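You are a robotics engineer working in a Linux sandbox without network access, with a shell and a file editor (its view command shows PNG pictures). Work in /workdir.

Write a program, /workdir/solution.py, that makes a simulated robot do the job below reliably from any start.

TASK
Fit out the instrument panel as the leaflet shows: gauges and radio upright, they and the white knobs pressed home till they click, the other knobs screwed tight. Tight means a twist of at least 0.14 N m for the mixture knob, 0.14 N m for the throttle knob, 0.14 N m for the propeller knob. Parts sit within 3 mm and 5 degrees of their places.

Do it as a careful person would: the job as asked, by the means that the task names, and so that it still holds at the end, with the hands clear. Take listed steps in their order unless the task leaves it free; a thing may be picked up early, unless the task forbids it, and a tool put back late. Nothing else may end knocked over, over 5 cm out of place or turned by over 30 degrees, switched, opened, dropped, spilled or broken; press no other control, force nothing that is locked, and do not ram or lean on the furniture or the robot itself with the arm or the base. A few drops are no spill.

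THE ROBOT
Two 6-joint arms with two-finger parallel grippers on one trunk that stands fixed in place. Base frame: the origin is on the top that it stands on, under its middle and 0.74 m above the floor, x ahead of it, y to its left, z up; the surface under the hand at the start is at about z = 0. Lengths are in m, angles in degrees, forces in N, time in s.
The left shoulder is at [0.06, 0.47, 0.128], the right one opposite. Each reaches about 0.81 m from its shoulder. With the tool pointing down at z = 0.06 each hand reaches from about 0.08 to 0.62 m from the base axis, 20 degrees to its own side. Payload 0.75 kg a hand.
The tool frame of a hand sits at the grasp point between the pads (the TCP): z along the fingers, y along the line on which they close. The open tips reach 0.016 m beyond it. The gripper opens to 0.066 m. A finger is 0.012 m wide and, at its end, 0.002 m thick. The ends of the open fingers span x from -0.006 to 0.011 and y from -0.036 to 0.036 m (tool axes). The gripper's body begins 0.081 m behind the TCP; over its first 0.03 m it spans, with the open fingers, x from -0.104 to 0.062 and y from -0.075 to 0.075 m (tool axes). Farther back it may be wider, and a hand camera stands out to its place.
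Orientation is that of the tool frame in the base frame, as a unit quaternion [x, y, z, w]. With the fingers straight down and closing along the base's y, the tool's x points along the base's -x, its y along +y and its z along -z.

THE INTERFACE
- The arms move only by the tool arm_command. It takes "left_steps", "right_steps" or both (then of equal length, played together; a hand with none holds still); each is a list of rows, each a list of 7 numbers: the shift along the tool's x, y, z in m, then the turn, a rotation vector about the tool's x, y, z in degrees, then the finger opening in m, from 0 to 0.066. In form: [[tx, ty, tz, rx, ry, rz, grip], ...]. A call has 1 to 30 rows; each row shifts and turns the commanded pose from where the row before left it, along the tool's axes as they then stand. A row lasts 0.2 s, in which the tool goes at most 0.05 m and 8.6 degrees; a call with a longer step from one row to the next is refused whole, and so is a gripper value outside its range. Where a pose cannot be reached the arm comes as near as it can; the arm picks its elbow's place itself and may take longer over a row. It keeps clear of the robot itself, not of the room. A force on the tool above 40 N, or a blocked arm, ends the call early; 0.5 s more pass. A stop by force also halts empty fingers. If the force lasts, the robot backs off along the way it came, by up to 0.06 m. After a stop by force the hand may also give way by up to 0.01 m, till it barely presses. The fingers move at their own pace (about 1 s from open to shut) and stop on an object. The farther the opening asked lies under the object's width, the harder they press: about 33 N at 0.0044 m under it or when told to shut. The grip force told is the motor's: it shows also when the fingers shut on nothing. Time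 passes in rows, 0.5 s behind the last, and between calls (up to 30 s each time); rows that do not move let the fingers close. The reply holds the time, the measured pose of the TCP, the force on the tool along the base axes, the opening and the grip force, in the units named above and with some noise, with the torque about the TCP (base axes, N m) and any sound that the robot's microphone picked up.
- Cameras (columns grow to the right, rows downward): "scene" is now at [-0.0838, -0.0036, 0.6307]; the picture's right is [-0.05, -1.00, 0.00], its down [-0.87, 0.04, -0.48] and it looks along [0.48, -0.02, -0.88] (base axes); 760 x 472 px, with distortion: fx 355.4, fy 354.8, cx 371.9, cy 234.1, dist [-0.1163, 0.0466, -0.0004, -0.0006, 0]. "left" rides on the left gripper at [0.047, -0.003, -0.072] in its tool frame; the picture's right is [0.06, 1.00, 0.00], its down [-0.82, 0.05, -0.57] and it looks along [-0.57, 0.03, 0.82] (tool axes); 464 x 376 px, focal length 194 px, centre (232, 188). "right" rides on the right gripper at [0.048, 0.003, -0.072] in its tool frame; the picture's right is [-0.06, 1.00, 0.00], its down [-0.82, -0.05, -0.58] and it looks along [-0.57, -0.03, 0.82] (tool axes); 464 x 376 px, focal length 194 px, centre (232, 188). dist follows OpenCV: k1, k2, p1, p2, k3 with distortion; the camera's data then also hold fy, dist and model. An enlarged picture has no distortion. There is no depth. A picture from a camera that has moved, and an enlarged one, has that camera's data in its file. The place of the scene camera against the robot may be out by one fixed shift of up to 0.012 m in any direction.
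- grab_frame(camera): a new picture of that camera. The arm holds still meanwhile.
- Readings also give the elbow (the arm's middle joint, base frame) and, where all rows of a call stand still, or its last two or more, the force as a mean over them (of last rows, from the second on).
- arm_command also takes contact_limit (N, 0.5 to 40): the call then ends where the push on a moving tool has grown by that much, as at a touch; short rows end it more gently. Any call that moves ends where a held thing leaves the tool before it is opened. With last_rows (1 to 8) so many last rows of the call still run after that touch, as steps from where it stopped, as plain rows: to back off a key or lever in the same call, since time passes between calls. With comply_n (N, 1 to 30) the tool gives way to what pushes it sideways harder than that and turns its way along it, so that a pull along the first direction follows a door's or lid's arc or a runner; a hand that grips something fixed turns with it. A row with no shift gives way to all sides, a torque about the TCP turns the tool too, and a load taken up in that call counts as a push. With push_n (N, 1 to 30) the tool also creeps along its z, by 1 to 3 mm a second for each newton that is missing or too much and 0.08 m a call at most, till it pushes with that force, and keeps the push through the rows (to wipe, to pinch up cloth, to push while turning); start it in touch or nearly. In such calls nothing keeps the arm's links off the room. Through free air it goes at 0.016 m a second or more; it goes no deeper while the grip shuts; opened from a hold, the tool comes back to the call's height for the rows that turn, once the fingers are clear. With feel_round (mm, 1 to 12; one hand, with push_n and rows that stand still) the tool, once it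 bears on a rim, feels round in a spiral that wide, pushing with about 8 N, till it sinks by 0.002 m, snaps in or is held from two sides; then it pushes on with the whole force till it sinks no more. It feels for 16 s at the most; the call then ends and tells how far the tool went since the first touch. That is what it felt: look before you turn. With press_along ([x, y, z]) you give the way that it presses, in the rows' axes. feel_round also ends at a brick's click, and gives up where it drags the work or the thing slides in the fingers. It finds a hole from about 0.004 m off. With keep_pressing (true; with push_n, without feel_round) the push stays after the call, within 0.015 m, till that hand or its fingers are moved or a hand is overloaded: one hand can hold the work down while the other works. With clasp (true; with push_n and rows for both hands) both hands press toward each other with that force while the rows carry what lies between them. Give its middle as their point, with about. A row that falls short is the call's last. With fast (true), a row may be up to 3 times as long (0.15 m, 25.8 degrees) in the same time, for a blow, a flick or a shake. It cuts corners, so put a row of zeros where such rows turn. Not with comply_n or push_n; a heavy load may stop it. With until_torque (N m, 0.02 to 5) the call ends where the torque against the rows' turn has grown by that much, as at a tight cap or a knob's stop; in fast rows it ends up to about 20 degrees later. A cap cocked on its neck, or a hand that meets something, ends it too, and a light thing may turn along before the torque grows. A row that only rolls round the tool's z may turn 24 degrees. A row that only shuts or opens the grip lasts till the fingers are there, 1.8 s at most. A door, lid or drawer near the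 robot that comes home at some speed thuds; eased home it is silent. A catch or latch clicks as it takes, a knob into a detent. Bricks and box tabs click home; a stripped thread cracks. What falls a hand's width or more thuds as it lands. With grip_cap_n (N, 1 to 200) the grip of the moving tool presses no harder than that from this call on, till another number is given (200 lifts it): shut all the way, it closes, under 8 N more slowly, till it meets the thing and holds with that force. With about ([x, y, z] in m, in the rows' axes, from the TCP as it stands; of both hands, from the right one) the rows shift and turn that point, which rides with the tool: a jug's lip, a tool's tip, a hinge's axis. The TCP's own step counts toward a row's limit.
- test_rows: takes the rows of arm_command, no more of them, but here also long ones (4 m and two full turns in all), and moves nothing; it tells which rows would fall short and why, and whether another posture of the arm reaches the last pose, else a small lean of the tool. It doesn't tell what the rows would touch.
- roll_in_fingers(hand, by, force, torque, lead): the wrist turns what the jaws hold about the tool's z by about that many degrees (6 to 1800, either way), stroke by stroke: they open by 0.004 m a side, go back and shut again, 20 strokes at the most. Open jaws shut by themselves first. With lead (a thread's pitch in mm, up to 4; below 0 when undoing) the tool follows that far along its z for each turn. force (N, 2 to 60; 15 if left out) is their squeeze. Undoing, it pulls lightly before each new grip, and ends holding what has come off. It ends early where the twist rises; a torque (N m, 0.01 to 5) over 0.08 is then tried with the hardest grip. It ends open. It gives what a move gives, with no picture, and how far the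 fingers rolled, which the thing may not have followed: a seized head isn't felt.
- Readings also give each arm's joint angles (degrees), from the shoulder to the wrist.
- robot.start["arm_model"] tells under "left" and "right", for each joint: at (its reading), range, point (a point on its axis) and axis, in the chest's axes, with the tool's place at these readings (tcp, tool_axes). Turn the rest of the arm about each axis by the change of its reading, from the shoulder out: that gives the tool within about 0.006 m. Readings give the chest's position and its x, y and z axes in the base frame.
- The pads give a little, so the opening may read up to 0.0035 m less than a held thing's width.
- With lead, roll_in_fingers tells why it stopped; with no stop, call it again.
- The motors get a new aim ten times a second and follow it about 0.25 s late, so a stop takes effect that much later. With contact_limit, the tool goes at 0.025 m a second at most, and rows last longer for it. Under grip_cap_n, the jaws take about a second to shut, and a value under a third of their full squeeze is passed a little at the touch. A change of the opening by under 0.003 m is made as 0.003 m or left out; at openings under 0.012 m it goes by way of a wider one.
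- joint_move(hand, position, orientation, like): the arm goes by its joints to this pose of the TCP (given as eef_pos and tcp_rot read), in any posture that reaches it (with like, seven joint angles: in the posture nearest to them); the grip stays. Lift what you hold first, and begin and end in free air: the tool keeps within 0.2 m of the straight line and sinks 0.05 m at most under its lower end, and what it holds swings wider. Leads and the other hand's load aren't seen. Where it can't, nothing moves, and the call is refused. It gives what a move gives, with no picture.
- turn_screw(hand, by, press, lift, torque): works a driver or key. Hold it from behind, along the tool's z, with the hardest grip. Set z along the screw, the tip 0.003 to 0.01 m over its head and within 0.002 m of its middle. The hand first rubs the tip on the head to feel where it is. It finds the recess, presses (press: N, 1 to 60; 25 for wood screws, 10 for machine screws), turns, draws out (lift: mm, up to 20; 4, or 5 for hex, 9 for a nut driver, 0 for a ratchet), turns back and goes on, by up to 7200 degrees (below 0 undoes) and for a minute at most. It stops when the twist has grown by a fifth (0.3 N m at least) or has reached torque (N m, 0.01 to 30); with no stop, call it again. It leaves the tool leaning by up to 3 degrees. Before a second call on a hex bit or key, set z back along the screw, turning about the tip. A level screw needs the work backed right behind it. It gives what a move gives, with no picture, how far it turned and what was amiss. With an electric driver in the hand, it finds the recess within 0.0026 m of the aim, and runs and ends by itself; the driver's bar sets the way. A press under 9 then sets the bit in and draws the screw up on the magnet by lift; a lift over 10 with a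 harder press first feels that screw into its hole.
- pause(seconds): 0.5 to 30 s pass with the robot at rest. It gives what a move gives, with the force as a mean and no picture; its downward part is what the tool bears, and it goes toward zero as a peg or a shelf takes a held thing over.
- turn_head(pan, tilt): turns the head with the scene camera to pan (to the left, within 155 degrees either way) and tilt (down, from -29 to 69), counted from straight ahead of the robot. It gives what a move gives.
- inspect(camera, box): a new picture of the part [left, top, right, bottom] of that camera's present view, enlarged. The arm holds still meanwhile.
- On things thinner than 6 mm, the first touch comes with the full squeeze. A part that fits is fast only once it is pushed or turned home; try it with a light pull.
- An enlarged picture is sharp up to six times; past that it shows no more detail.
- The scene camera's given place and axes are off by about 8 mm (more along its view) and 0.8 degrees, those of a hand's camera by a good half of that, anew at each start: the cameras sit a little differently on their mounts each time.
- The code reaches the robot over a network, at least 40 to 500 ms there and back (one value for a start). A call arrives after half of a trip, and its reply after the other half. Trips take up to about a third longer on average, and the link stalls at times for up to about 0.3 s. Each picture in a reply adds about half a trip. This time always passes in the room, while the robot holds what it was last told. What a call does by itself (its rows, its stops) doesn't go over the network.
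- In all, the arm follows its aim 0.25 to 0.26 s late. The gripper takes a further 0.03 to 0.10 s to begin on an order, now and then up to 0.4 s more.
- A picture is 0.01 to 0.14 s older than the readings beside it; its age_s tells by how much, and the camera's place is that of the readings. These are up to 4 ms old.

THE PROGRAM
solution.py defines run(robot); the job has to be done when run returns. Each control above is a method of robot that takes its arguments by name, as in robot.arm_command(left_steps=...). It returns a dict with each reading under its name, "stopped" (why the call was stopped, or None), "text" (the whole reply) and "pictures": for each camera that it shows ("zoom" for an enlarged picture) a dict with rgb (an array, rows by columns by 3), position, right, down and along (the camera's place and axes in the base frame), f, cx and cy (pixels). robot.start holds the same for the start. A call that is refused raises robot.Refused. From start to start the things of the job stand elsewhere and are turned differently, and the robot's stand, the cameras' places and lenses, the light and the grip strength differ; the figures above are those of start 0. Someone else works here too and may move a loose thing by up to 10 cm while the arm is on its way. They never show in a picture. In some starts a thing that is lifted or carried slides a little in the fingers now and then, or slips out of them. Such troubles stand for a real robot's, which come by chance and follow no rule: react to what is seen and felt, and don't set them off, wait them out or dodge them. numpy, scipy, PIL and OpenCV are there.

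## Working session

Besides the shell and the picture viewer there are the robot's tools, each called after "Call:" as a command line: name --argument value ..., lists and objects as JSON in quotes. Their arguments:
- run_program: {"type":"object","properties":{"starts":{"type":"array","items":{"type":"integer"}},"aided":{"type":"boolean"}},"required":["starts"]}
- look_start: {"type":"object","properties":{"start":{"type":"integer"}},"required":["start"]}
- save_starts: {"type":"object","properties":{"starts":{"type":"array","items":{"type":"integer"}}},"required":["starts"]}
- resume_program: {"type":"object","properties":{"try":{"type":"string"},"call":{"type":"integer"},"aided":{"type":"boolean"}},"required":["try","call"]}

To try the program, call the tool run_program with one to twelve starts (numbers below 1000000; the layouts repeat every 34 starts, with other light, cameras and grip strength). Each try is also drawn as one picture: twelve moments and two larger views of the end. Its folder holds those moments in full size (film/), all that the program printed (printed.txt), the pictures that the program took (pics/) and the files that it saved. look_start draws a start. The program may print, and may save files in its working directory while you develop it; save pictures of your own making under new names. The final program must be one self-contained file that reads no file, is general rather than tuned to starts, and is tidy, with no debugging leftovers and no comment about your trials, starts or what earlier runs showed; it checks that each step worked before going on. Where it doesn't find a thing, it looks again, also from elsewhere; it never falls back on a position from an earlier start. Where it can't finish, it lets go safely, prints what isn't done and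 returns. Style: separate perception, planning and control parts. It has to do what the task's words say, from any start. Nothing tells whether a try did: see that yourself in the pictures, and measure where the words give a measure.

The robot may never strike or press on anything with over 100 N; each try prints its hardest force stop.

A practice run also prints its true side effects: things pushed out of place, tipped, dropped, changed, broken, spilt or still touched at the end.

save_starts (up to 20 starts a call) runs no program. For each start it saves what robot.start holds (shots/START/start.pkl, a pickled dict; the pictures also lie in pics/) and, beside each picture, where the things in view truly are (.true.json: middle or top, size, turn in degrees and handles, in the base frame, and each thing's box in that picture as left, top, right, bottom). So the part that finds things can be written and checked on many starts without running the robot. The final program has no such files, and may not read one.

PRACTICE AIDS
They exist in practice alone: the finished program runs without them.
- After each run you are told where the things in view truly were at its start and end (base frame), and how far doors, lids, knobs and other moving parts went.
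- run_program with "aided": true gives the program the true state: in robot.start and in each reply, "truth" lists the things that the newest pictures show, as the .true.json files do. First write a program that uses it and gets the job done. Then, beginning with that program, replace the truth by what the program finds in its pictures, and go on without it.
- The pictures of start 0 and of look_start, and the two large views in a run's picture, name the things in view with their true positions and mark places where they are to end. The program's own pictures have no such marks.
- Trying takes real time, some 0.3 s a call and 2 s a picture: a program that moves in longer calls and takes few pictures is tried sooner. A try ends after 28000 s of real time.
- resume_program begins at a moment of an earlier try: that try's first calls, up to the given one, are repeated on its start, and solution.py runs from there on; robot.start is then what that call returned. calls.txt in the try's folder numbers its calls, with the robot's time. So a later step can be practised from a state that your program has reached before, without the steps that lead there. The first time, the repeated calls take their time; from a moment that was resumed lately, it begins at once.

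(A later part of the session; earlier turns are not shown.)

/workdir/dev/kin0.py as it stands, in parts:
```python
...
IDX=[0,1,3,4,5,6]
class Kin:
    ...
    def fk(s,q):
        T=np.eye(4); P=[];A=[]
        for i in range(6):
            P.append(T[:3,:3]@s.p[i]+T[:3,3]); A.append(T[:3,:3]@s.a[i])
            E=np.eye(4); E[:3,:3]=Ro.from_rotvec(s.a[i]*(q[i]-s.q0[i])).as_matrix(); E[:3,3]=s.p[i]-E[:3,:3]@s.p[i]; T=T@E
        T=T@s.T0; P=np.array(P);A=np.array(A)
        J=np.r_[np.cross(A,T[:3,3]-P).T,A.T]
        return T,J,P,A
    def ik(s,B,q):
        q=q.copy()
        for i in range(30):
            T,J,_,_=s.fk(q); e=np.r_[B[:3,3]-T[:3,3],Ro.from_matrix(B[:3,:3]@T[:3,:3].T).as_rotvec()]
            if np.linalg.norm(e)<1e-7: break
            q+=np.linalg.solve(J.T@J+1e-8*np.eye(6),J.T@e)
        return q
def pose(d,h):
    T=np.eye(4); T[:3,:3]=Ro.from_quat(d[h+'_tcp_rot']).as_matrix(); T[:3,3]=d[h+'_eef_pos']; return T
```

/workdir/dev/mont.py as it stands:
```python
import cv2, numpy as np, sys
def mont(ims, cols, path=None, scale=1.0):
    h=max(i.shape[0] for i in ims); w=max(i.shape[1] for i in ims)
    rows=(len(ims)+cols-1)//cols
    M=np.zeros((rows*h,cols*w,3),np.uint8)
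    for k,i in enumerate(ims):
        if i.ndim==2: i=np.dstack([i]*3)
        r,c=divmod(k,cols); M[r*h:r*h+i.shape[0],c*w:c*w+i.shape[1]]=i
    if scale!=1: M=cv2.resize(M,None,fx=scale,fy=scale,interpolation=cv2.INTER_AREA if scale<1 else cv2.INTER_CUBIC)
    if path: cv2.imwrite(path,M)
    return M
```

View /workdir/tmp/b.png

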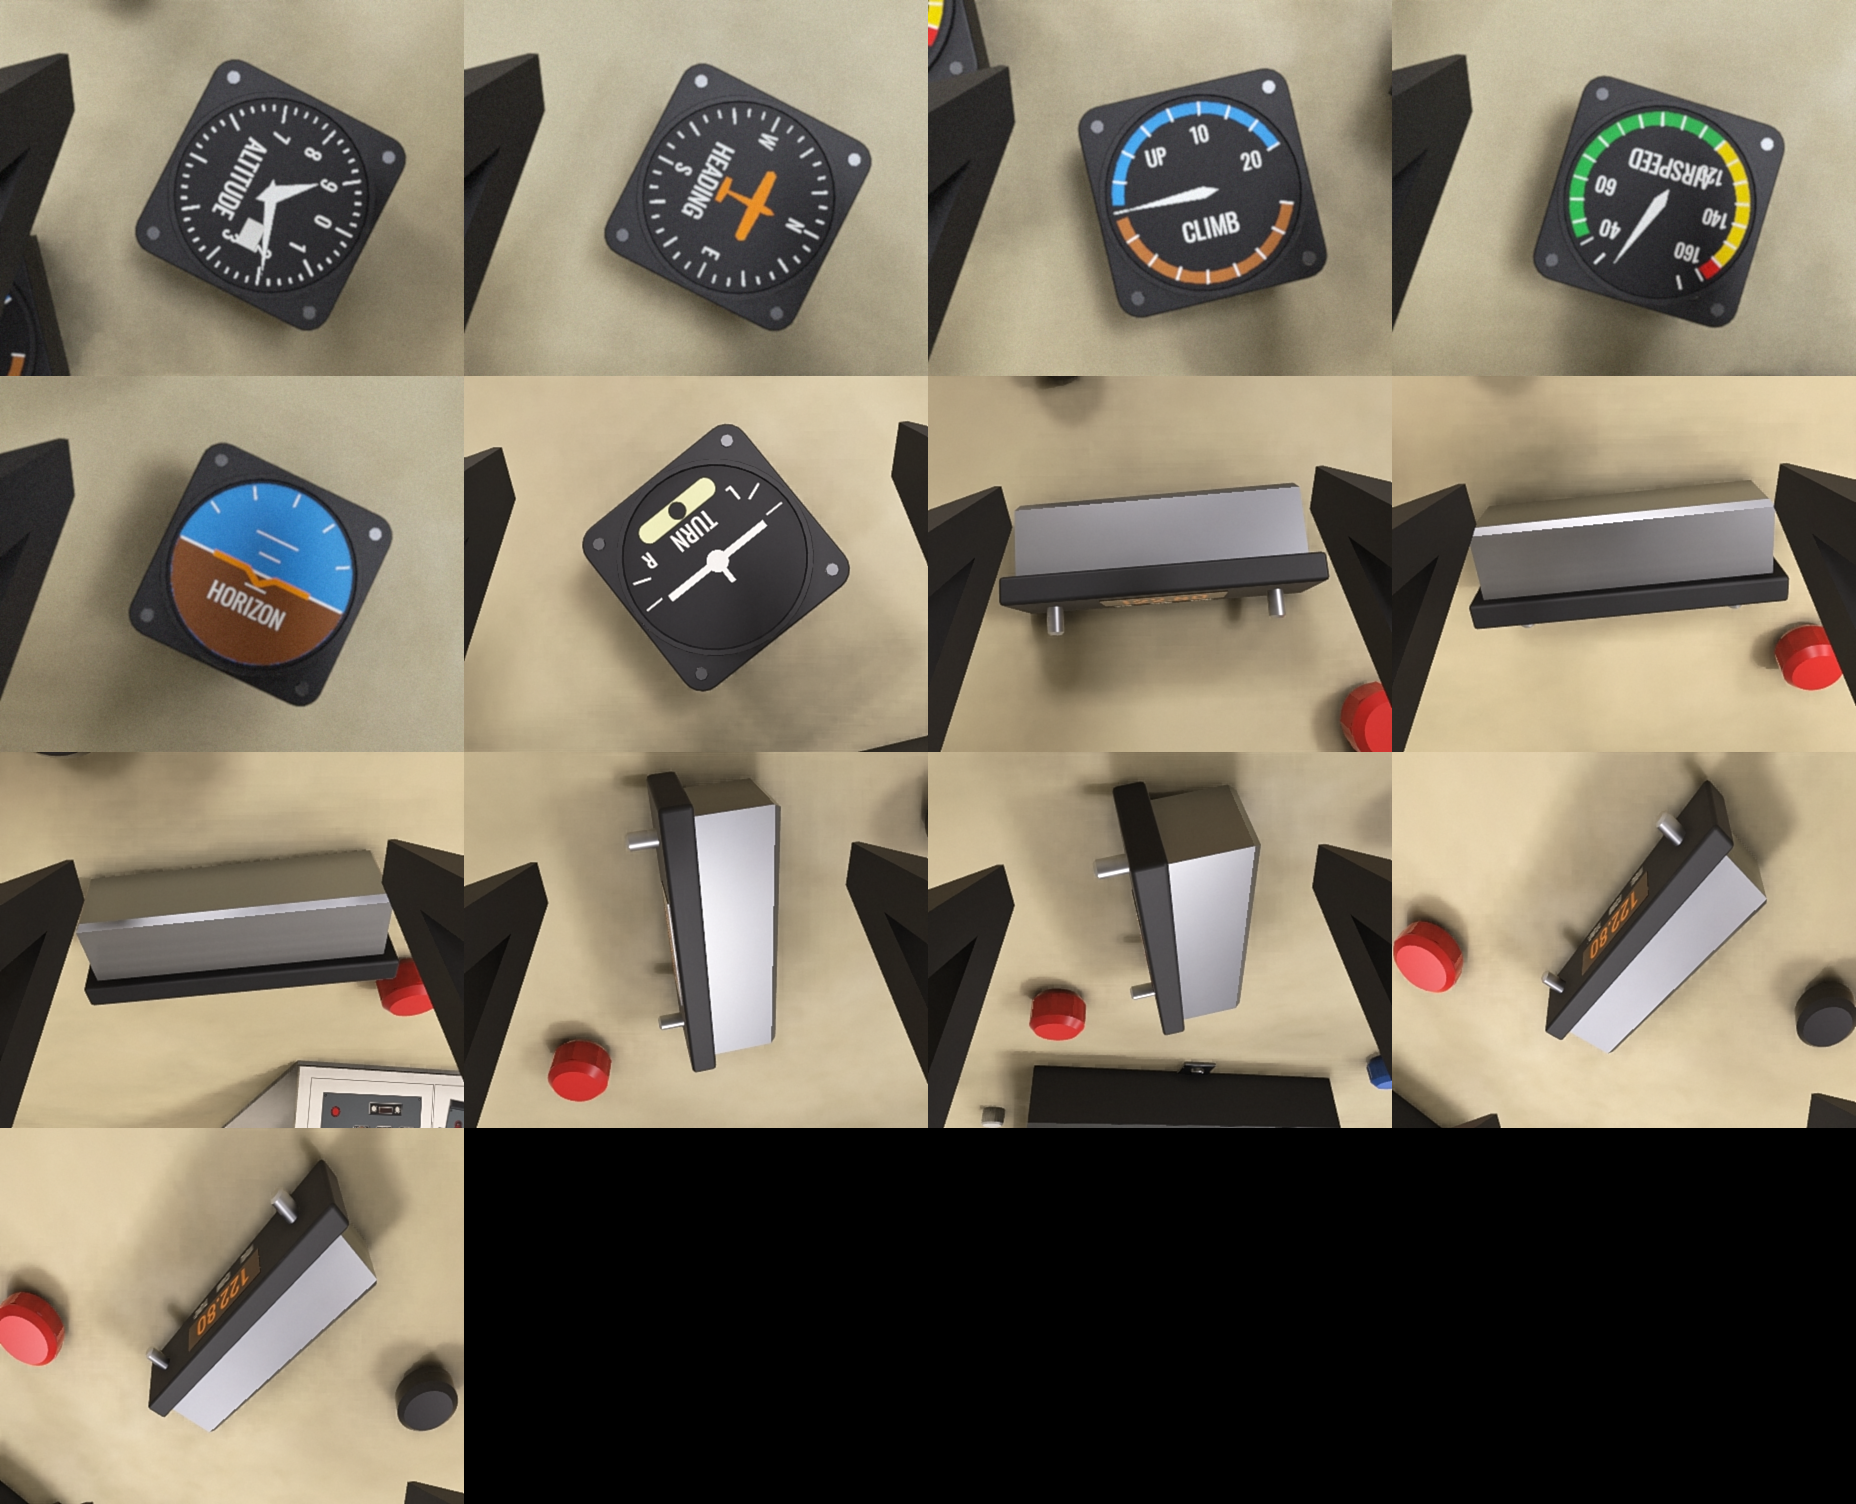

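```bash
cd /workdir; cat > dev/common.py <<'E'
import numpy as np, cv2, json, pickle, glob, sys, os
from scipy.spatial.transform import Rotation as Ro
from scipy.optimize import least_squares
from mont import mont
np.set_printoptions(precision=4,suppress=True,linewidth=180)
def load(path):
    p=json.load(open(path+'.json')); p={k:(np.array(v) if isinstance(v,list) else v) for k,v in p.items()}
    p['rgb']=cv2.imread(path+'.png')[:,:,::-1].copy(); return p
def Kof(p): return np.array([[p['f'],0,p['cx']],[0,p.get('fy',p['f']),p['cy']],[0,0,1.]])
def Tof(p):
    T=np.eye(4); T[:3,:3]=Ro.from_matrix(np.c_[p['right'],p['down'],p['along']]).as_matrix(); T[:3,3]=p['position']; return T
def rt(v):
    T=np.eye(4); T[:3,:3]=Ro.from_rotvec(v[3:6]).as_matrix(); T[:3,3]=v[:3]; return T
def tv(T): return np.r_[T[:3,3],Ro.from_matrix(T[:3,:3]).as_rotvec()]
inv=np.linalg.inv
PIXOFF=0.5
def prj(p,Tco,X):
    Y=X@Tco[:3,:3].T+Tco[:3,3]; x=Y[...,0]/Y[...,2]; y=Y[...,1]/Y[...,2]
    if 'dist' in p:
        k1,k2,p1,p2,_=p['dist']; r2=x*x+y*y; f=1+k1*r2+k2*r2*r2; x,y=x*f+2*p1*x*y+p2*(r2+2*x*x),y*f+p1*(r2+2*y*y)+2*p2*x*y
    return np.stack([p['cx']-PIXOFF+p['f']*x,p['cy']-PIXOFF+p.get('fy',p['f'])*y],-1)
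def rect(p,Tco,x0,x1,y0,y1,res,z=0):
    xs=np.arange(x0+res/2,x1,res); ys=np.arange(y1-res/2,y0,-res)
    X=np.stack(np.broadcast_arrays(xs[None],ys[:,None],z),-1); uv=prj(p,Tco,X).astype(np.float32)
    return cv2.remap(p['rgb'],uv[...,0],uv[...,1],cv2.INTER_CUBIC)
def pnp(p,X,uv,T0=None):
    if T0 is None:
        ok,r,t=cv2.solvePnP(X.astype(float),uv.astype(float)+PIXOFF,Kof(p),None,flags=cv2.SOLVEPNP_SQPNP); T0=rt(np.r_[t.ravel(),r.ravel()])
    s=least_squares(lambda v:(prj(p,T0@rt(v),X)-uv).ravel(),np.zeros(6),x_scale=[.001]*3+[.01]*3)
    return T0@rt(s.x),s.fun
E
cat > dev/dials.py <<'E'
from common import *
S={'altitude':('027',[(233,77),(388,157),(309,313),(153,233)]),'heading':('034',[(237,80),(390,159),(312,313),(158,235)]),'climb':('042',[(169,126),(340,87),(381,257),(210,298)]),
'airspeed':('049',[(210,93),(374,144),(325,310),(160,260)]),'horizon':('056',[(221,84),(375,158),(302,313),(147,239)]),'turn':('069',[(263,64),(368,193),(237,297),(135,168)])}
first={'altitude':1,'heading':1,'climb':0,'airspeed':2,'horizon':0,'turn':2}
def cent(im,u,v,r=10):
    g=im.astype(float).mean(2)
    for it in range(3):
        u0,v0=int(round(u)),int(round(v)); w=g[v0-r:v0+r+1,u0-r:u0+r+1]; yy,xx=np.mgrid[-r:r+1,-r:r+1]; rr=np.hypot(xx,yy)
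        bg=np.median(w[(rr>r-2)&(rr<=r)]); fg=np.median(w[rr<3]); m=np.clip((w-bg)/(fg-bg),0,1)*(rr<=r-1); m=np.clip((m-.25)*2,0,1)
        u=u0+(m*xx).sum()/m.sum(); v=v0+(m*yy).sum()/m.sum()
    return u,v
s=0.0216
X=np.array([[-s,s,0],[s,s,0],[s,-s,0],[-s,-s,0]])
ims=[];out={}
for n,(f,pts) in S.items():
    p=load(f'../runs/006_start1/pics/{f}_zoom'); uv=np.array([cent(p['rgb'],*q) for q in pts]); uv=np.roll(uv,-first[n],0)
    T,r=pnp(p,X,uv); print(n,r.round(2),inv(T)[:3,3],T[:3,2])
    im=rect(p,T,-.03,.03,-.03,.03,0.000125); out[n]=(f,T)
    for k in (24,456): cv2.line(im,(k,0),(k,480),(255,0,0)); cv2.line(im,(0,k),(480,k),(255,0,0))
    cv2.circle(im,(240,240),184,(255,0,255)); cv2.drawMarker(im,(240,240),(255,0,0))
    ims.append(im[:,:,::-1])
mont(ims,3,'../tmp/a.png'); pickle.dump(out,open('dialposes.pkl','wb'))
E
cd dev; python3 dials.py
```

```text
altitude [-0.05  0.   -0.03  0.08  0.11 -0.   -0.03 -0.08] [ 0.002  -0.0113  0.1472] [ 0.0186  0.0009 -0.9998]
heading [-0.01  0.02  0.01  0.01  0.02 -0.01 -0.02 -0.02] [ 0.0024 -0.0104  0.1492] [ 0.0181 -0.0084 -0.9998]
climb [ 0.06  0.06  0.05 -0.03 -0.03 -0.08 -0.08  0.05] [-0.007   0.0013  0.1463] [ 0.0074  0.0005 -1.    ]
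airspeed [ 0.09 -0.06 -0.04 -0.05 -0.07  0.01  0.03  0.11] [0.0098 0.0001 0.1493] [ 0.0234 -0.0123 -0.9997]
horizon [ 0.04  0.05  0.03 -0.02 -0.01 -0.05 -0.07  0.02] [-0.0078 -0.0052  0.15  ] [ 0.0217 -0.0209 -0.9995]
turn [ 0.03  0.13  0.11 -0.03 -0.   -0.1  -0.13  0.  ] [-0.0042 -0.0017  0.1553] [-0.0558 -0.0277 -0.9981]
```

View /workdir/tmp/a.png

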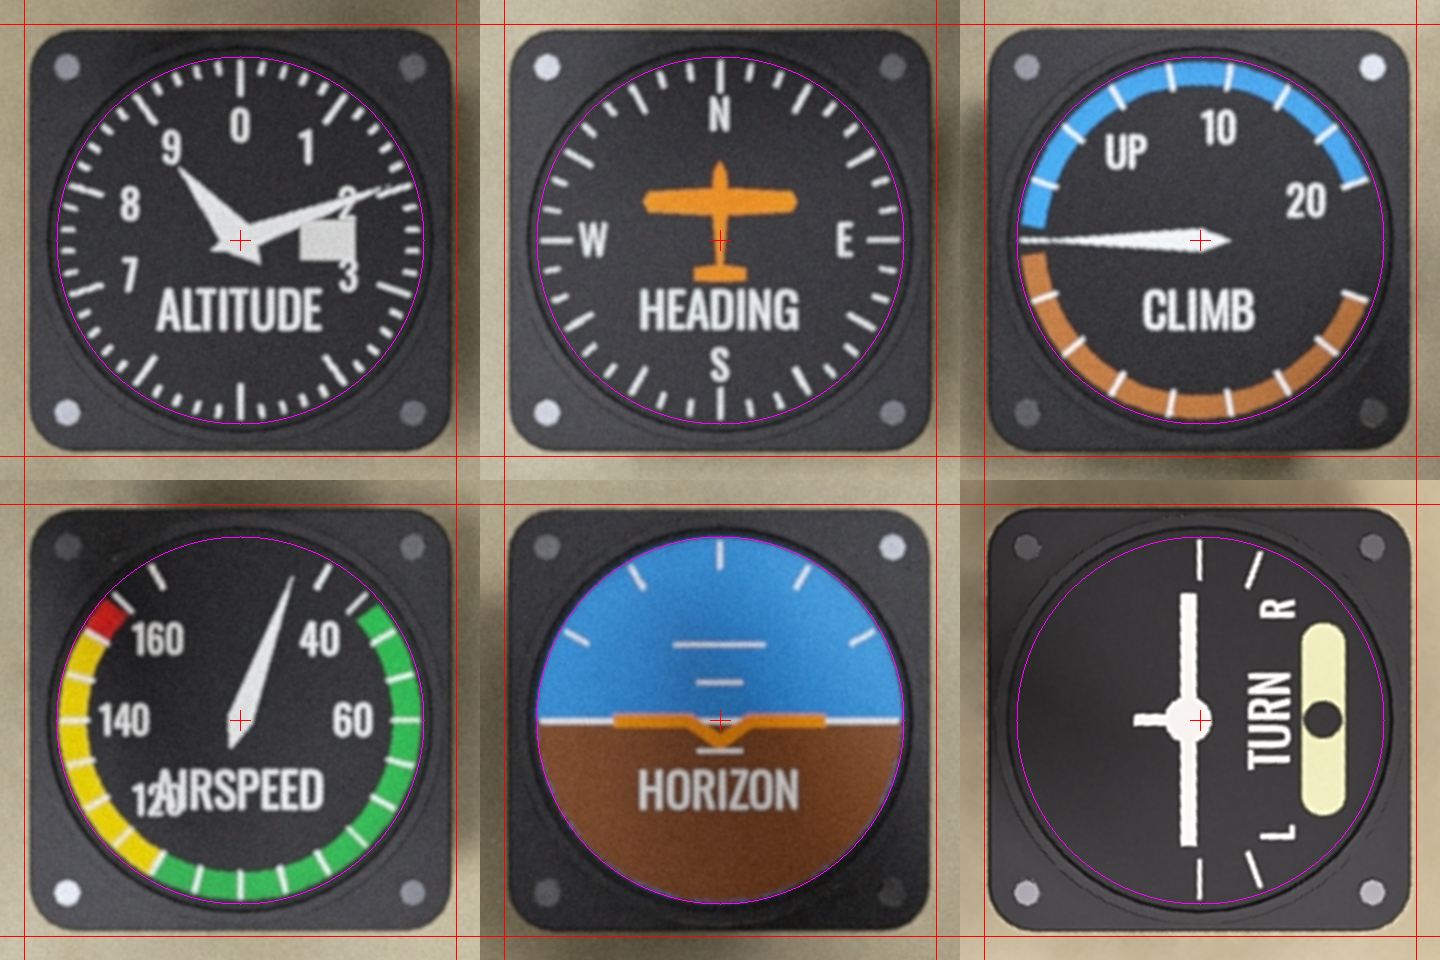

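```bash
cd /workdir/dev; sed -i "s/'horizon':0,'turn':2/'horizon':0,'turn':1/; s/^s=0.0216/s=0.022/" dials.py; python3 dials.py >/dev/null
cat > trk.py <<'E'
from common import *
class Art:
    def __init__(s,img,res,centre=(0,0),z=0.):
        s.img=img.astype(np.float32); s.res=res; s.c=np.array(centre,float); s.z=z; s.cache={}
    def tile(s,x,y,w,h,res):
        key=(x,y,w,h,res)
        if key not in s.cache:
            nx,ny=int(round(w/res)),int(round(h/res)); H,W=s.img.shape[:2]
            b=cv2.GaussianBlur(s.img,(0,0),0.6*res/s.res)
            u=(x-s.c[0]+(np.arange(nx)-(nx-1)/2)*res)/s.res+(W-1)/2; v=(-(y-s.c[1])+(np.arange(ny)-(ny-1)/2)*res)/s.res+(H-1)/2
            U,V=np.meshgrid(u.astype(np.float32),v.astype(np.float32)); t=cv2.remap(b,U,V,cv2.INTER_LINEAR,borderMode=cv2.BORDER_REPLICATE)
            gy,gx=np.gradient(t,axis=(0,1)); gy=-gy
            S=np.array([[(gx*gx).sum(),(gx*gy).sum()],[(gx*gy).sum(),(gy*gy).sum()]]); 
            s.cache[key]=(t,S)
        return s.cache[key]
def match(p,T,art,x,y,w,h,rad):
    X=np.array([[x,y,art.z],[x+.001,y,art.z],[x,y+.001,art.z]])
    if (T[:3,:3]@X[0]+T[:3,3])[2]<0.02: return None
    uv=prj(p,T,X); H,W=p['rgb'].shape[:2]
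    if not(0<uv[0,0]<W and 0<uv[0,1]<H): return None
    A=(uv[1:]-uv[0]).T/.001; foot=1/np.sqrt(abs(np.linalg.det(A))); res=0.00025*2**(max(0,round(2*np.log2(foot/0.00025)-0.5))/2)
    if min(w,h)/res<5: return None
    t,S=art.tile(x,y,w,h,res); n=max(2,int(np.ceil(rad/res))); ny,nx=t.shape[:2]
    if t.std()<8: return None
    xs=x+(np.arange(nx+2*n)-(nx-1)/2-n)*res; ys=y-(np.arange(ny+2*n)-(ny-1)/2-n)*res
    G=prj(p,T,np.stack(np.broadcast_arrays(xs[None],ys[:,None],art.z),-1)).astype(np.float32)
    if 'fl' not in p: p['fl']=p['rgb'].astype(np.float32)
    r=cv2.remap(p['fl'],G[...,0],G[...,1],cv2.INTER_LINEAR,borderMode=cv2.BORDER_REPLICATE)
    m=cv2.matchTemplate(r,t,cv2.TM_CCOEFF_NORMED); _,sc,_,(i,j)=cv2.minMaxLoc(m[1:-1,1:-1]); i+=1;j+=1
    def sub(a,b,c):
        d=a-2*b+c; return np.clip(0.5*(a-c)/d,-1,1) if d<-1e-6 else 0
    dx=(i+sub(*m[j,i-1:i+2])-n)*res; dy=-(j+sub(*m[j-1:j+2,i])-n)*res
    u=prj(p,T,np.array([x+dx,y+dy,art.z]))
    w_,V=np.linalg.eigh(S/np.trace(S)*2); Wm=(V*np.sqrt(np.maximum(w_,0)))@V.T@inv(A)/res
    return X[0],u,sc,Wm
def fit(p,T,tiles,rads=(0.003,0.001,0.001,0.001),thr=0.7,prior=None,verbose=False):
    T0=T.copy()
    for rad in rads:
        M=[m for m in (match(p,T,*t,rad) for t in tiles) if m and m[2]>thr]
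        if len(M)<(1 if prior else 4): return None,0,0
        X=np.array([m[0] for m in M]);U=np.array([m[1] for m in M]);Wm=np.array([m[3] for m in M])
        def f(v):
            r=np.einsum('nij,nj->ni',Wm,prj(p,T@rt(v),X)-U).ravel()/0.2
            if prior: 
                d=tv(inv(T@rt(v)@inv(T0))); r=np.r_[r,d[:3]/prior[0],d[3:]/prior[1]]
            return r
        s=least_squares(f,np.zeros(6),x_scale=[.001]*3+[.01]*3,loss='soft_l1',f_scale=2); T=T@rt(s.x)
        if verbose: print(rad,len(M),np.sqrt(np.mean(s.fun**2))*.2,[round(m[2],2) for m in M])
    return T,len(M),np.sqrt(np.mean(s.fun[:2*len(M)]**2))*.2
DP=pickle.load(open('dialposes.pkl','rb'))
DIAL={n:Art(rect(load(f'../runs/006_start1/pics/{f}_zoom'),T,-.025,.025,-.025,.025,0.000125),0.000125) for n,(f,T) in DP.items()}
def dial_tiles(n): return [(DIAL[n],x,y,.016,.016) for x in (-.0162,-.0054,.0054,.0162) for y in (-.0162,-.0054,.0054,.0162) if np.hypot(x,y)<.02]
def gpose(t):
    T=np.eye(4); T[:3,:3]=Ro.from_euler('z',t['yaw'],degrees=True).as_matrix(); T[:3,3]=[*t['centre'][:2],t['size'][2]]; return T
def coarse(p,T,n,rad=0.03):
    m=match(p,T,DIAL[n],0,0,.044,.044,rad)
    ray=np.r_[(m[1]+PIXOFF-[p['cx'],p['cy']])/p['f'],1]; T=T.copy(); T[:3,3]=ray/np.linalg.norm(ray)*np.linalg.norm(T[:3,3]); return T,m[2]
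E
cat > calscene.py <<'E'
from trk import *
for run in ('005_start0','006_start1'):
    L=pickle.load(open(f'../runs/{run}/log.pkl','rb')); tr=L[0][2]['truth']
    obs=[]
    for k,t in enumerate(tr[:6]):
        p=load(f'../runs/{run}/pics/{k+3:03d}_zoom'); n=t['name'].split()[0]; G=gpose(t); T=inv(Tof(p))@G
        T,sc=coarse(p,T,n); T,m,e=fit(p,T,dial_tiles(n))
        W=Tof(p)@T; print(n,round(sc,2),m,round(e,2),(W[:3,3]-G[:3,3])*1000,np.degrees(tv(W@inv(G))[3:]).round(1))
        X=np.array([[0,0,0],[.02,0,0],[-.02,0,0],[0,.02,0],[0,-.02,0]]); obs.append((p,G,X,prj(p,T,X)))
    T0=Tof(p)
    def f(v,sz=False):
        r=[]
        for p,G,X,uv in obs:
            q=prj(p,inv(T0@rt(v))@G,X); r+=[(q[0]-uv[0])/3]
        return np.r_[np.ravel(r),v[:3]/0.012*.3,v[3:6]/0.014*.3]
    s=least_squares(f,np.zeros(6),x_scale=[.001]*6); print(s.x,s.fun.round(2)); Tt=T0@rt(s.x); print(Tt[:3,3]-T0[:3,3])
    for p,G,X,uv in obs:
        q=prj(p,inv(Tt)@G,X); a=q[1:]-q[1:].mean(0); b=uv[1:]-uv[1:].mean(0); print('scale',(a*b).sum()/(a*a).sum())
    pickle.dump(Tt,open(f'scene_{run}.pkl','wb'))
E
python3 calscene.py
```

```text
airspeed 0.91 12 0.05 [19.0146  2.9524 -2.8889] [-0.3 -0.5  0.1]
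horizon 0.96 12 0.09 [19.0166  0.3647 -5.7252] [-0.1 -0.8 -0.1]
altitude 0.95 12 0.07 [20.1067  3.6894 -1.8474] [-0.2 -0.5  0.1]
turn 0.96 10 0.05 [22.5803  0.4298 -0.8507] [-0.4 -0.7  0.4]
heading 0.85 12 0.09 [16.9484  0.5707 -4.1633] [-0.6 -0.6  0.6]
climb 0.94 12 0.07 [20.4431  1.5722 -2.5436] [-0.3 -0.5  0.7]
[-0.0017  0.0129 -0.0056 -0.0058  0.0012  0.0087] [ 0.13 -0.21 -0.21 -0.14 -0.02  0.1   0.29  0.08  0.24  0.1  -0.43  0.09 -0.04  0.32 -0.14 -0.13  0.03  0.19]
[-0.0139  0.0023 -0.0013]
scale 0.9909660995055468
scale 0.9885188138662382
scale 0.9913471068131303
scale 0.9927835781963241
scale 0.9892109088981679
scale 0.9904569764959175
airspeed 0.93 12 0.04 [-6.5573  3.823   6.1272] [-0.3  0.1  0.5]
horizon 0.96 12 0.06 [-3.8691  4.5054  3.48  ] [ 0.  -0.3 -0. ]
altitude 0.94 12 0.06 [-6.7627  5.4594  5.014 ] [-0.3  0.2 -0.2]
turn 0.97 10 0.03 [-7.384   1.1465  6.9816] [-0.2  0.6 -0.3]
heading 0.9 12 0.07 [-7.9715  5.1761  5.6379] [-0.4  0.2  0.3]
climb 0.94 12 0.03 [-7.4822  4.8676  5.8292] [-0.1  0.2 -0.3]
[ 0.0048 -0.0016  0.0152  0.0046 -0.0046  0.003 ] [-0.07  0.4  -0.07  0.02 -0.21  0.24 -0.01 -0.06  0.03 -0.13  0.35 -0.48  0.12 -0.04  0.38  0.1  -0.1   0.06]
[ 0.0067 -0.0052 -0.0135]
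scale 0.991144609508285
scale 0.9912222966267061
scale 0.9903754025690981
scale 0.9881900227045134
scale 0.990199899772085
scale 0.9929297961244826
```

```bash
cd /workdir/dev; sed -i "s/^s=0.022/s=0.0218/" dials.py; python3 dials.py >/dev/null; python3 calscene.py | grep scale | tr '\n' ' '
cat > pan1.py <<'E'
from trk import *
Tt=pickle.load(open('scene_006_start1.pkl','rb'))
p=load('../runs/006_start1/pics/016_zoom')
P=rt([0.3,-0.18,0.05,0,0,-np.pi/2])
im=rect(p,inv(Tt)@P,-.22,.22,-.15,.15,0.00025)
cv2.imwrite('../tmp/a.png',im[:,:,::-1])
E
python3 pan1.py
```

```text
scale 1.000095853959584 scale 0.9976058769745799 scale 1.0003434346100963 scale 1.0017499752439727 scale 0.9982150889271656 scale 0.9995388823799392 scale 1.0002067711456257 scale 1.0002894160322877 scale 0.9992978973372015 scale 0.9970749444068018 scale 0.9992445996710085 scale 1.001901760833477 
```

View /workdir/tmp/a.png

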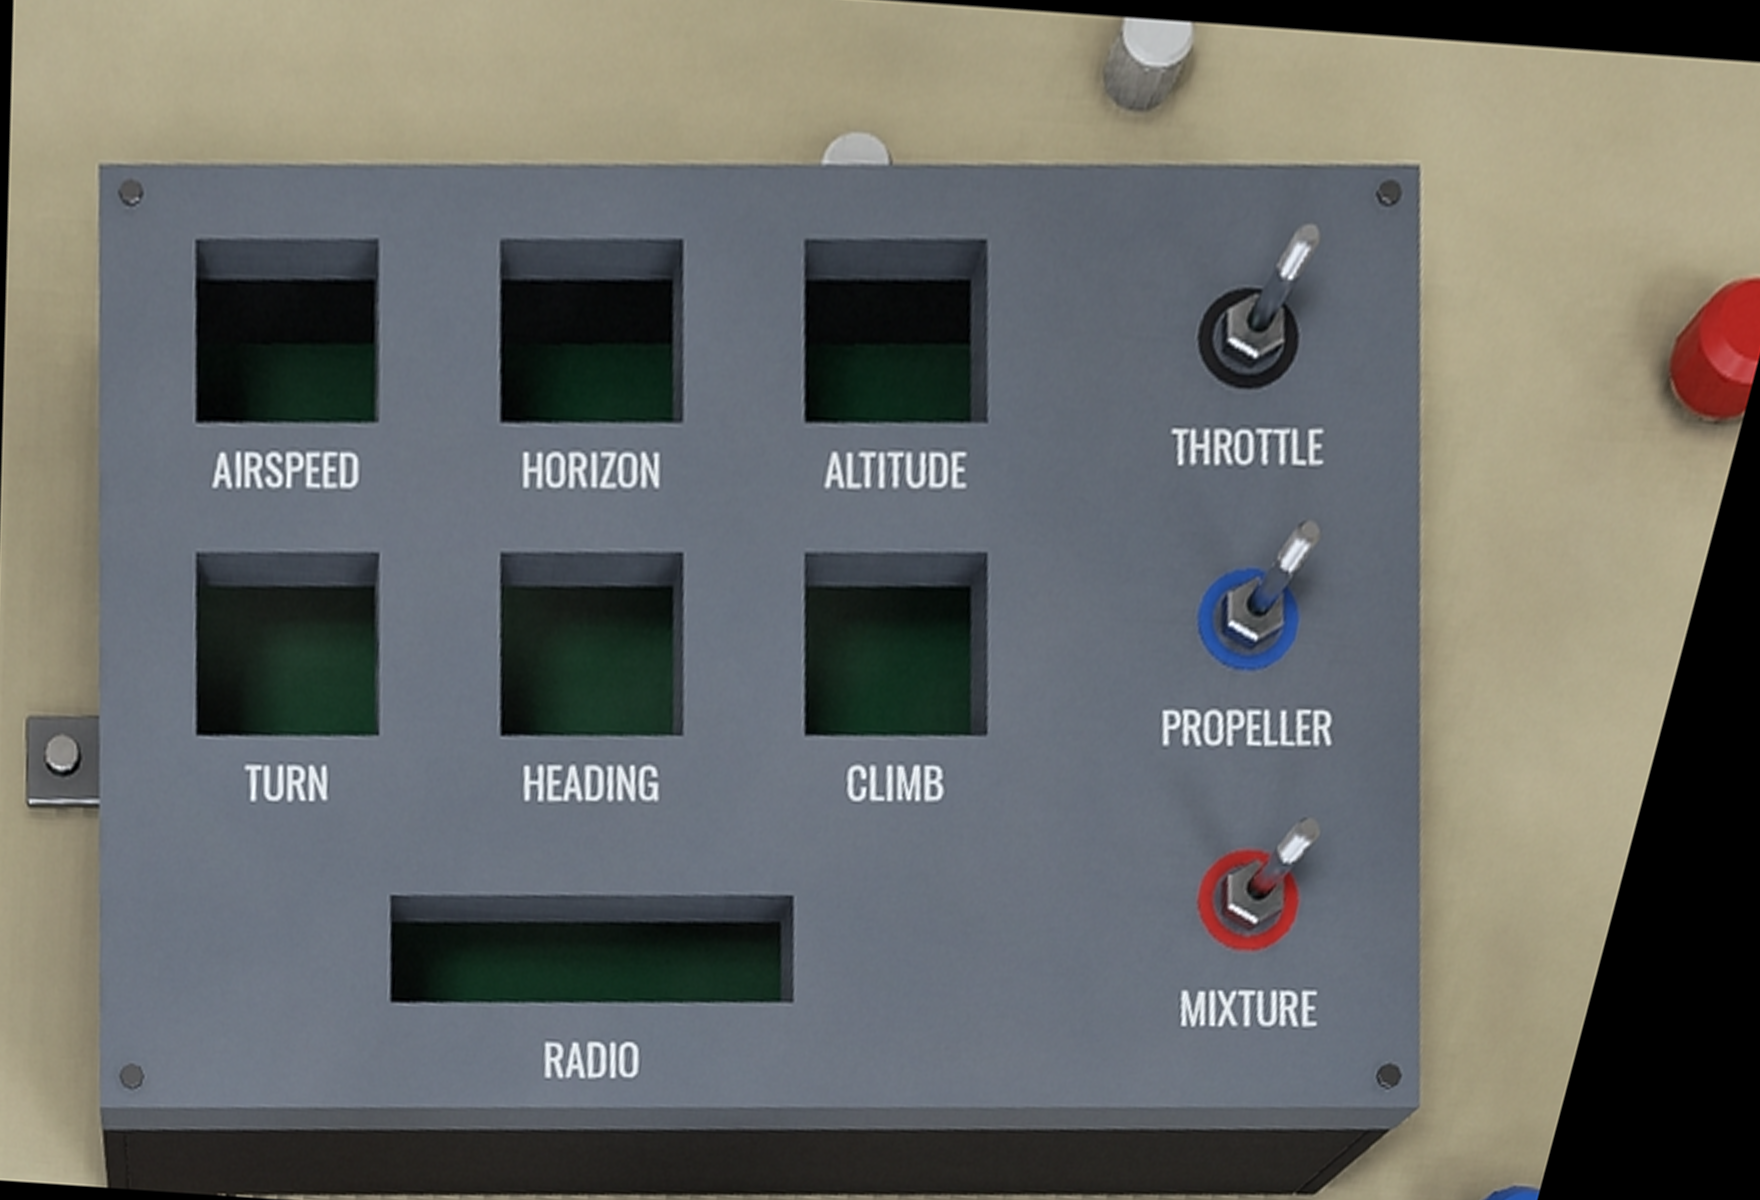

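```bash
cd /workdir/dev; cat > pan2.py <<'E'
from trk import *
Tt=pickle.load(open('scene_006_start1.pkl','rb'))
ps=[load(f'../runs/006_start1/pics/{k:03d}_zoom') for k in range(16,21)]
P=rt([0.3,-0.18,0.05,0,0,-np.pi/2])@rt([-0.03,-0.009,0,0,0,0])
T=inv(Tt)@P
def edge(p,T,a,b,n,w=0.0012):
    out=[]
    for t in np.linspace(.15,.85,12):
        c=a+(b-a)*t; s=np.linspace(-w,w,49); d=(b-a)/np.linalg.norm(b-a)
        X=c+s[:,None,None]*n+np.linspace(-.0012,.0012,7)[None,:,None]*d; uv=prj(p,T,X).astype(np.float32)
        if uv.min()<3 or uv[...,0].max()>756 or uv[...,1].max()>469: continue
        v=cv2.remap(p['rgb'].astype(np.float32),uv[...,0],uv[...,1],cv2.INTER_CUBIC).mean(1); g=np.linalg.norm(np.gradient(v,axis=0),axis=1); k=g.argmax()
        g=np.maximum(g-g[k]*.5,0); out.append(prj(p,T,c+(g*s).sum()/g.sum()*n))
    return out
H=[(x,y,.0228,.0228) for x in(-.118,-.042,.034) for y in (.076,-.002)]+[(-.042,-.078,.0503,.0133),(0,0,.165,.1175)]
for it in range(2):
    obs=[]
    for i,(x,y,a,b) in enumerate(H):
        for ax,sg in((0,-1),(0,1),(1,-1),(1,1)):
            n=np.eye(3)[ax]*sg; c=np.array([x,y,0])+n*(a,b)[ax]; d=np.eye(3)[1-ax]*(a,b)[1-ax]
            for k,p in enumerate(ps[1:]):
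                e=edge(p,T,c-d,c+d,n)
                if e: obs.append((i,ax,sg,p,np.array(e)))
    def back(p,T,uv):
        r=np.c_[(uv+PIXOFF-[p['cx'],p['cy']])/p['f'],np.ones(len(uv))]; C=inv(T); r=r@C[:3,:3].T; return C[:3,3]-r*(C[2,3]/r[:,2:])
    def f(v):
        return np.concatenate([(back(p,T@rt(v),e)[:,ax]-H[i][ax]-sg*(H[i][2+ax]+v[6]*(i<7)))*1000 for i,ax,sg,p,e in obs if i<7])
    s=least_squares(f,np.zeros(7),x_scale=[.001]*7,loss='soft_l1',f_scale=.1); T=T@rt(s.x); print(s.x,np.median(abs(s.fun)))
for i in range(8):
    print(i,[round(float(np.median(np.concatenate([back(p,T,e)[:,ax] for j,a,g,p,e in obs if (j,a,g)==(i,ax,sg)]))*1000),2) for ax,sg in((0,-1),(0,1),(1,-1),(1,1))])
print(tv(Tt@T))
acc=0;wt=0
for p in ps[1:]:
    im=rect(p,T,-.17,.17,-.125,.125,0.000125).astype(np.float32); q=dict(p); q['rgb']=np.pad(np.ones((465,752,1),np.float32),((4,4),(4,4),(0,0))); m=(rect(q,T,-.17,.17,-.125,.125,0.000125)>.99)[...,None]
    acc=acc+im*m; wt=wt+m
im=(acc/np.maximum(wt,1)).astype(np.uint8); cv2.imwrite('panel_ortho.png',im[:,:,::-1])
g=im[...,0]>170
LAB={'airspeed':(-.118,.041),'horizon':(-.042,.041),'altitude':(.034,.041),'turn':(-.118,-.037),'heading':(-.042,-.037),'climb':(.034,-.037),'radio':(-.042,-.1055),'throttle':(.122,.047),'propeller':(.122,-.023),'mixture':(.122,-.093)}
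for n,(x,y) in LAB.items():
    u,v=int((x+.17)*8000),int((.125-y)*8000); yy,xx=np.nonzero(g[v-56:v+56,u-200:u+200]); print(n,x*1000+(xx.min()-200)/8,x*1000+(xx.max()-199)/8,y*1000-(yy.max()-55)/8,y*1000-(yy.min()-56)/8)
E
python3 pan2.py
cat >> trk.py <<'E'
PAN=Art(cv2.imread('panel_ortho.png')[:,:,::-1],0.000125)
LAB={'airspeed':(-.118,.041,.040),'horizon':(-.042,.041,.038),'altitude':(.034,.041,.038),'turn':(-.118,-.037,.024),'heading':(-.042,-.037,.038),'climb':(.034,-.037,.028),'radio':(-.042,-.1055,.028),'throttle':(.122,.047,.042),'propeller':(.122,-.023,.046),'mixture':(.122,-.093,.038)}
LABT=[(PAN,x,y,w+.002,.014) for x,y,w in LAB.values()]
LABF=[(PAN,x+k*w/3,y,w/3+.002,.013) for x,y,w in LAB.values() for k in(-1,0,1)]
def panel_fit(p,T,v=False):
    T,m,e=fit(p,T,LABT,rads=(0.025,0.008),thr=0.6,prior=(0.01,0.05),verbose=v)
    if T is None: return None,0,0
    return fit(p,T,LABF,rads=(0.002,0.001,0.001),thr=0.7,verbose=v)
E
cat > camerr.py <<'E'
from trk import *
from kin0 import Kin,pose,IDX
def entries(run):
    L=pickle.load(open(f'../runs/{run}/log.pkl','rb')); last=dict(L[0][2]); files=sorted(glob.glob(f'../runs/{run}/pics/*.png')); files=[f[:-4] for f in files if '/000_' not in f]; k=0
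    for n,kw,d in L[1:]:
        last.update(d)
        for c,pp in d['pictures'].items():
            while k<len(files) and not(files[k].endswith(c) and np.allclose(json.load(open(files[k]+'.json'))['position'],pp['position'],atol=2e-4) and abs(json.load(open(files[k]+'.json'))['cx']-pp['cx'])<.2): k+=1
            yield n,kw,dict(last),files[k]; k+=1
if __name__=='__main__':
  for run,h,sc,P0 in (('006_start1','right','016',[0.291,-0.15,0.05,0,0,-np.pi/2]),('005_start0','left','002',[0.28,-0.05,0.05,0,0,-np.pi/2])):
    Tt=pickle.load(open(f'scene_{run}.pkl','rb')); p=load(glob.glob(f'../runs/{run}/pics/{sc}_*.png')[0][:-4])
    T,m,e=panel_fit(p,inv(Tt)@rt(P0)); P=Tt@T; print(run,tv(P),m,e)
    P=rt([P[0,3],P[1,3],0.05,0,0,np.arctan2(P[1,0],P[0,0])]); out=[]
    for n,kw,d,f in entries(run):
        if n!='grab_frame' or kw['camera']!=h: continue
        p=load(f); T,m,e=panel_fit(p,inv(Tof(p))@P)
        if T is None or m<8: continue
        C=P@inv(T); E=inv(pose(d,h))@C@inv(Tof(p))@pose(d,h)
        print(f[-9:],m,round(e,2),np.array(d[h+'_joint angles'])[IDX],'tool err',(E[:3,3]*1000).round(1),np.degrees(tv(E)[3:]).round(2)); out.append((d,Tof(p),C))
    pickle.dump(out,open(f'camerr_{run}.pkl','wb'))
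E
python3 camerr.py
```

```text
[-0.0001 -0.0003  0.0005  0.003   0.002   0.0015  0.    ] 0.03345263001531054
[ 0. -0.  0. -0.  0.  0.  0.] 0.03327757067353443
0 [-140.81, -95.34, 53.14, 98.86]
1 [-140.85, -95.2, -24.86, 20.83]
2 [-64.84, -19.12, 53.13, 98.86]
3 [-64.87, -19.14, -24.86, 20.83]
4 [11.15, 56.86, 53.14, 98.86]
5 [11.12, 56.84, -24.83, 20.83]
6 [-92.34, 8.38, -91.36, -64.61]
7 [-165.02, 164.96, -117.55, 117.49]
[ 0.2907 -0.1499  0.0505  0.0039 -0.0008 -1.5693]
airspeed -136.625 -100.375 36.75 45.625
horizon -59.125 -25.25 36.75 45.625
altitude 16.25 51.5 36.875 45.5
turn -128.75 -108.25 -41.125 -32.25
heading -58.875 -25.5 -41.125 -32.25
climb 21.875 45.75 -41.0 -32.25
radio -53.75 -30.5 -110.25 -101.5
throttle 103.0 140.625 42.75 51.5
propeller 100.75 142.875 -27.25 -18.5
mixture 105.25 139.125 -97.25 -88.5
006_start1 [ 0.2906 -0.1499  0.0507  0.0037 -0.0008 -1.5697] 30 0.03491245286921044
092_right 9 0.2 [ -16.9    0.9  117.9   -0.2   61.2 -125.3] tool err [ 3.  -3.4 -0.3] [-0.41 -1.39  2.1 ]
123_right 16 0.03 [ 51.4   8.1 101.2   0.   70.8  51.3] tool err [ 0.  -4.5 -2.5] [-0.    1.84  1.85]
129_right 18 0.07 [ 51.2   8.  101.4   0.1  70.7 -38.9] tool err [ 6.1 -3.1 -2.2] [-1.69  0.26  1.86]
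135_right 23 0.04 [  51.4    7.3  100.8   -0.1   70.9 -118.8] tool err [ 5.3  3.  -2.6] [-0.29 -1.3   1.87]
141_right 22 0.03 [  52.2    7.3  100.    -0.5   72.7 -175.4] tool err [ 0.8  3.8 -2.6] [ 1.14 -0.85  1.83]
146_right 22 0.04 [  52.8    7.3   99.8   -0.9   72.6 -175.5] tool err [ 0.6  3.8 -2.2] [ 1.16 -0.86  1.84]
152_right 22 0.04 [  54.     7.2   99.8   -2.4   72.7 -175.1] tool err [ 0.5  3.8 -2.4] [ 1.16 -0.87  1.83]
157_right 22 0.05 [  54.5    7.2   99.8   -2.6   72.5 -175.3] tool err [ 0.3  4.  -2.2] [ 1.14 -0.88  1.84]
163_right 21 0.04 [  55.     7.1   99.8   -3.2   72.6 -175.3] tool err [ 0.5  4.  -2.1] [ 1.14 -0.87  1.84]
169_right 25 0.17 [ 37.7 -12.1 122.4  -0.1  69.8 -51.9] tool err [ 4.8 -2.3 -2.5] [-1.59  0.05  1.88]
180_right 11 0.08 [ 50.7 -23.4 132.4  -0.1  71.1  50.4] tool err [ 0.6 -4.1 -2.3] [0.   1.86 1.92]
186_right 18 0.05 [69.4  9.8 96.5  0.1 73.9 69.4] tool err [-0.8 -5.5 -3. ] [0.44 1.76 1.82]
189_right 22 0.07 [ 83.8   6.9 105.8 -32.4  67.2  96.5] tool err [-0.7 -7.6  0.7] [1.11 1.35 1.99]
195_right 16 0.03 [ 51.6   8.  101.1  -0.1  70.8  51.4] tool err [-0.1 -4.7 -2.5] [0.02 1.85 1.85]
005_start0 [ 0.29   -0.0496  0.0514 -0.003  -0.0013 -1.5728] 30 0.11946059455047522
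/095_left 14 0.05 [62.6 23.1 73.5  0.2 84.3 62.2] tool err [0.1 1.9 1.3] [-0.39 -0.55  2.29]
/099_left 13 0.07 [62.3 25.  78.1  0.1 76.8 62.4] tool err [0.4 1.4 1.1] [-0.41 -0.58  2.44]
/103_left 27 0.24 [ 62.3  25.1  77.3  -0.2  77.9 -27.9] tool err [-1.7  2.8  0.9] [-1.19  0.53  2.39]
/107_left 16 0.05 [  62.3   25.2   77.1    0.    77.4 -108.1] tool err [-0.6  4.8  1.4] [-0.35  1.28  2.45]
/110_left 25 0.17 [ 62.5  25.2  77.4  -0.1  77.6 -27.3] tool err [-1.7  2.9  1.1] [-1.27  0.47  2.39]
/114_left 13 0.06 [62.2 25.3 77.3  0.2 77.7 62.3] tool err [0.5 1.5 1. ] [-0.43 -0.49  2.45]
/118_left 11 0.05 [ 62.4  25.2  77.3   0.   77.2 142.5] tool err [1.8 3.1 1.2] [0.5  0.05 2.43]
/122_left 23 0.12 [62.5 23.8 62.4  0.1 94.2 62.1] tool err [0.3 2.  1.2] [-0.42 -0.64  2.08]
/125_left 18 0.06 [63.9 42.2 43.3  0.1 93.7 63.8] tool err [1.  1.9 0.9] [-0.38 -0.56  2.1 ]
/129_left 16 0.12 [71.3 29.  67.2 -0.1 83.8 71.6] tool err [0.5 1.5 0.8] [-0.25 -0.57  2.29]
```

```bash
cd /workdir/dev; cat > fit2.py <<'E'
from common import *
from kin0 import Kin,pose,IDX
for run,h in (('006_start1','right'),('005_start0','left')):
    out=pickle.load(open(f'camerr_{run}.pkl','rb')); L=pickle.load(open(f'../runs/{run}/log.pkl','rb')); K=Kin(L[0][2],h)
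    D=[]
    for d,Cn,C in out:
        T=pose(d,h); q=K.ik(T,np.radians(np.array(d[h+'_joint angles'])[IDX])); D.append((q,inv(T)@Cn,C,T))
    print('mounts',np.array([tv(x[1]) for x in D]).std(0),tv(D[0][1]))
    def f(v,pr=True):
        r=[]
        for q,M,C,T in D:
            Tt=K.fk(q+v[:6])[0]@inv(K.fk(q)[0])@T
            e=tv(inv(C)@rt(np.r_[v[12:15],0,0,0])@Tt@M@rt(v[6:12])); r.append(np.r_[e[:3]*1000/.3,np.degrees(e[3:])/.1])
        return np.r_[np.ravel(r),v[:6]/.04,v[6:9]/.004,v[9:12]/.008,v[12:15]/.001] if pr else np.array(r)*([.3]*3+[.1]*3)
    s=least_squares(f,np.zeros(15),x_scale=[.001]*15,loss='soft_l1'); print(np.degrees(s.x[:6]),s.x[6:9]*1000,np.degrees(s.x[9:12]),s.x[12:]*1000); print(f(s.x,False).round(2))
E
python3 fit2.py
```

```text
mounts [0.001  0.0012 0.0002 0.0012 0.0011 0.0007] [ 0.0461  0.0041 -0.0712 -0.4682 -0.4983  1.5756]
[-0.3833  0.0079 -0.0368  1.3153  1.0323  1.029 ] [-0.7985  0.2712 -3.5635] [ 0.256  -0.0064  0.0486] [ 5.7861 -2.5009 -0.5089]
[[-0.03  1.41 -1.74  0.1  -0.17 -0.15]
 [-0.11  0.21 -0.04  0.01  0.    0.04]
 [ 0.26  0.13 -0.35 -0.01 -0.05 -0.02]
 [-0.06 -0.04  0.2  -0.01  0.03  0.03]
 [-0.   -0.12  0.15 -0.01  0.01  0.02]
 [-0.01  0.02 -0.2   0.    0.03  0.02]
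 [ 0.04 -0.07  0.16  0.    0.03  0.03]
 [-0.11 -0.12 -0.03  0.01  0.02  0.01]
 [-0.03  0.13  0.15 -0.    0.01  0.01]
 [-0.02 -0.17 -0.02 -0.14  0.01  0.02]
 [ 0.1  -0.01 -0.4  -0.    0.07 -0.01]
 [-0.05 -0.17  0.24  0.03 -0.01 -0.03]
 [ 0.01 -0.21  0.78 -0.03 -0.11 -0.16]
 [ 0.08  0.08 -0.01  0.01  0.02  0.04]]
mounts [0.0005 0.0004 0.0001 0.0009 0.0011 0.0008] [ 0.047  -0.0023 -0.0723 -0.4891 -0.4606  1.4599]
[ 0.4576 -0.0621 -0.309  -0.875   0.0481 -1.7254] [ 2.8023 -1.1745  2.5756] [0.344  0.2409 0.2094] [-0.2024 -0.182  -0.1699]
[[-0.21 -0.12 -0.26 -0.02  0.03  0.04]
 [ 0.01  0.12  0.09  0.03  0.02 -0.02]
 [ 0.09 -0.18  0.11 -0.05  0.02  0.01]
 [-0.05  0.14 -0.26 -0.01  0.01 -0.05]
 [ 0.08  0.06 -0.03  0.   -0.05 -0.03]
 [-0.03  0.05  0.2  -0.06  0.02 -0.04]
 [ 0.09  0.17  0.01  0.04 -0.05 -0.06]
 [ 0.07  0.02 -0.17  0.07 -0.02  0.06]
 [-0.23 -0.05  0.07 -0.01 -0.01  0.07]
 [ 0.1  -0.27  0.13  0.    0.01  0.02]]
```

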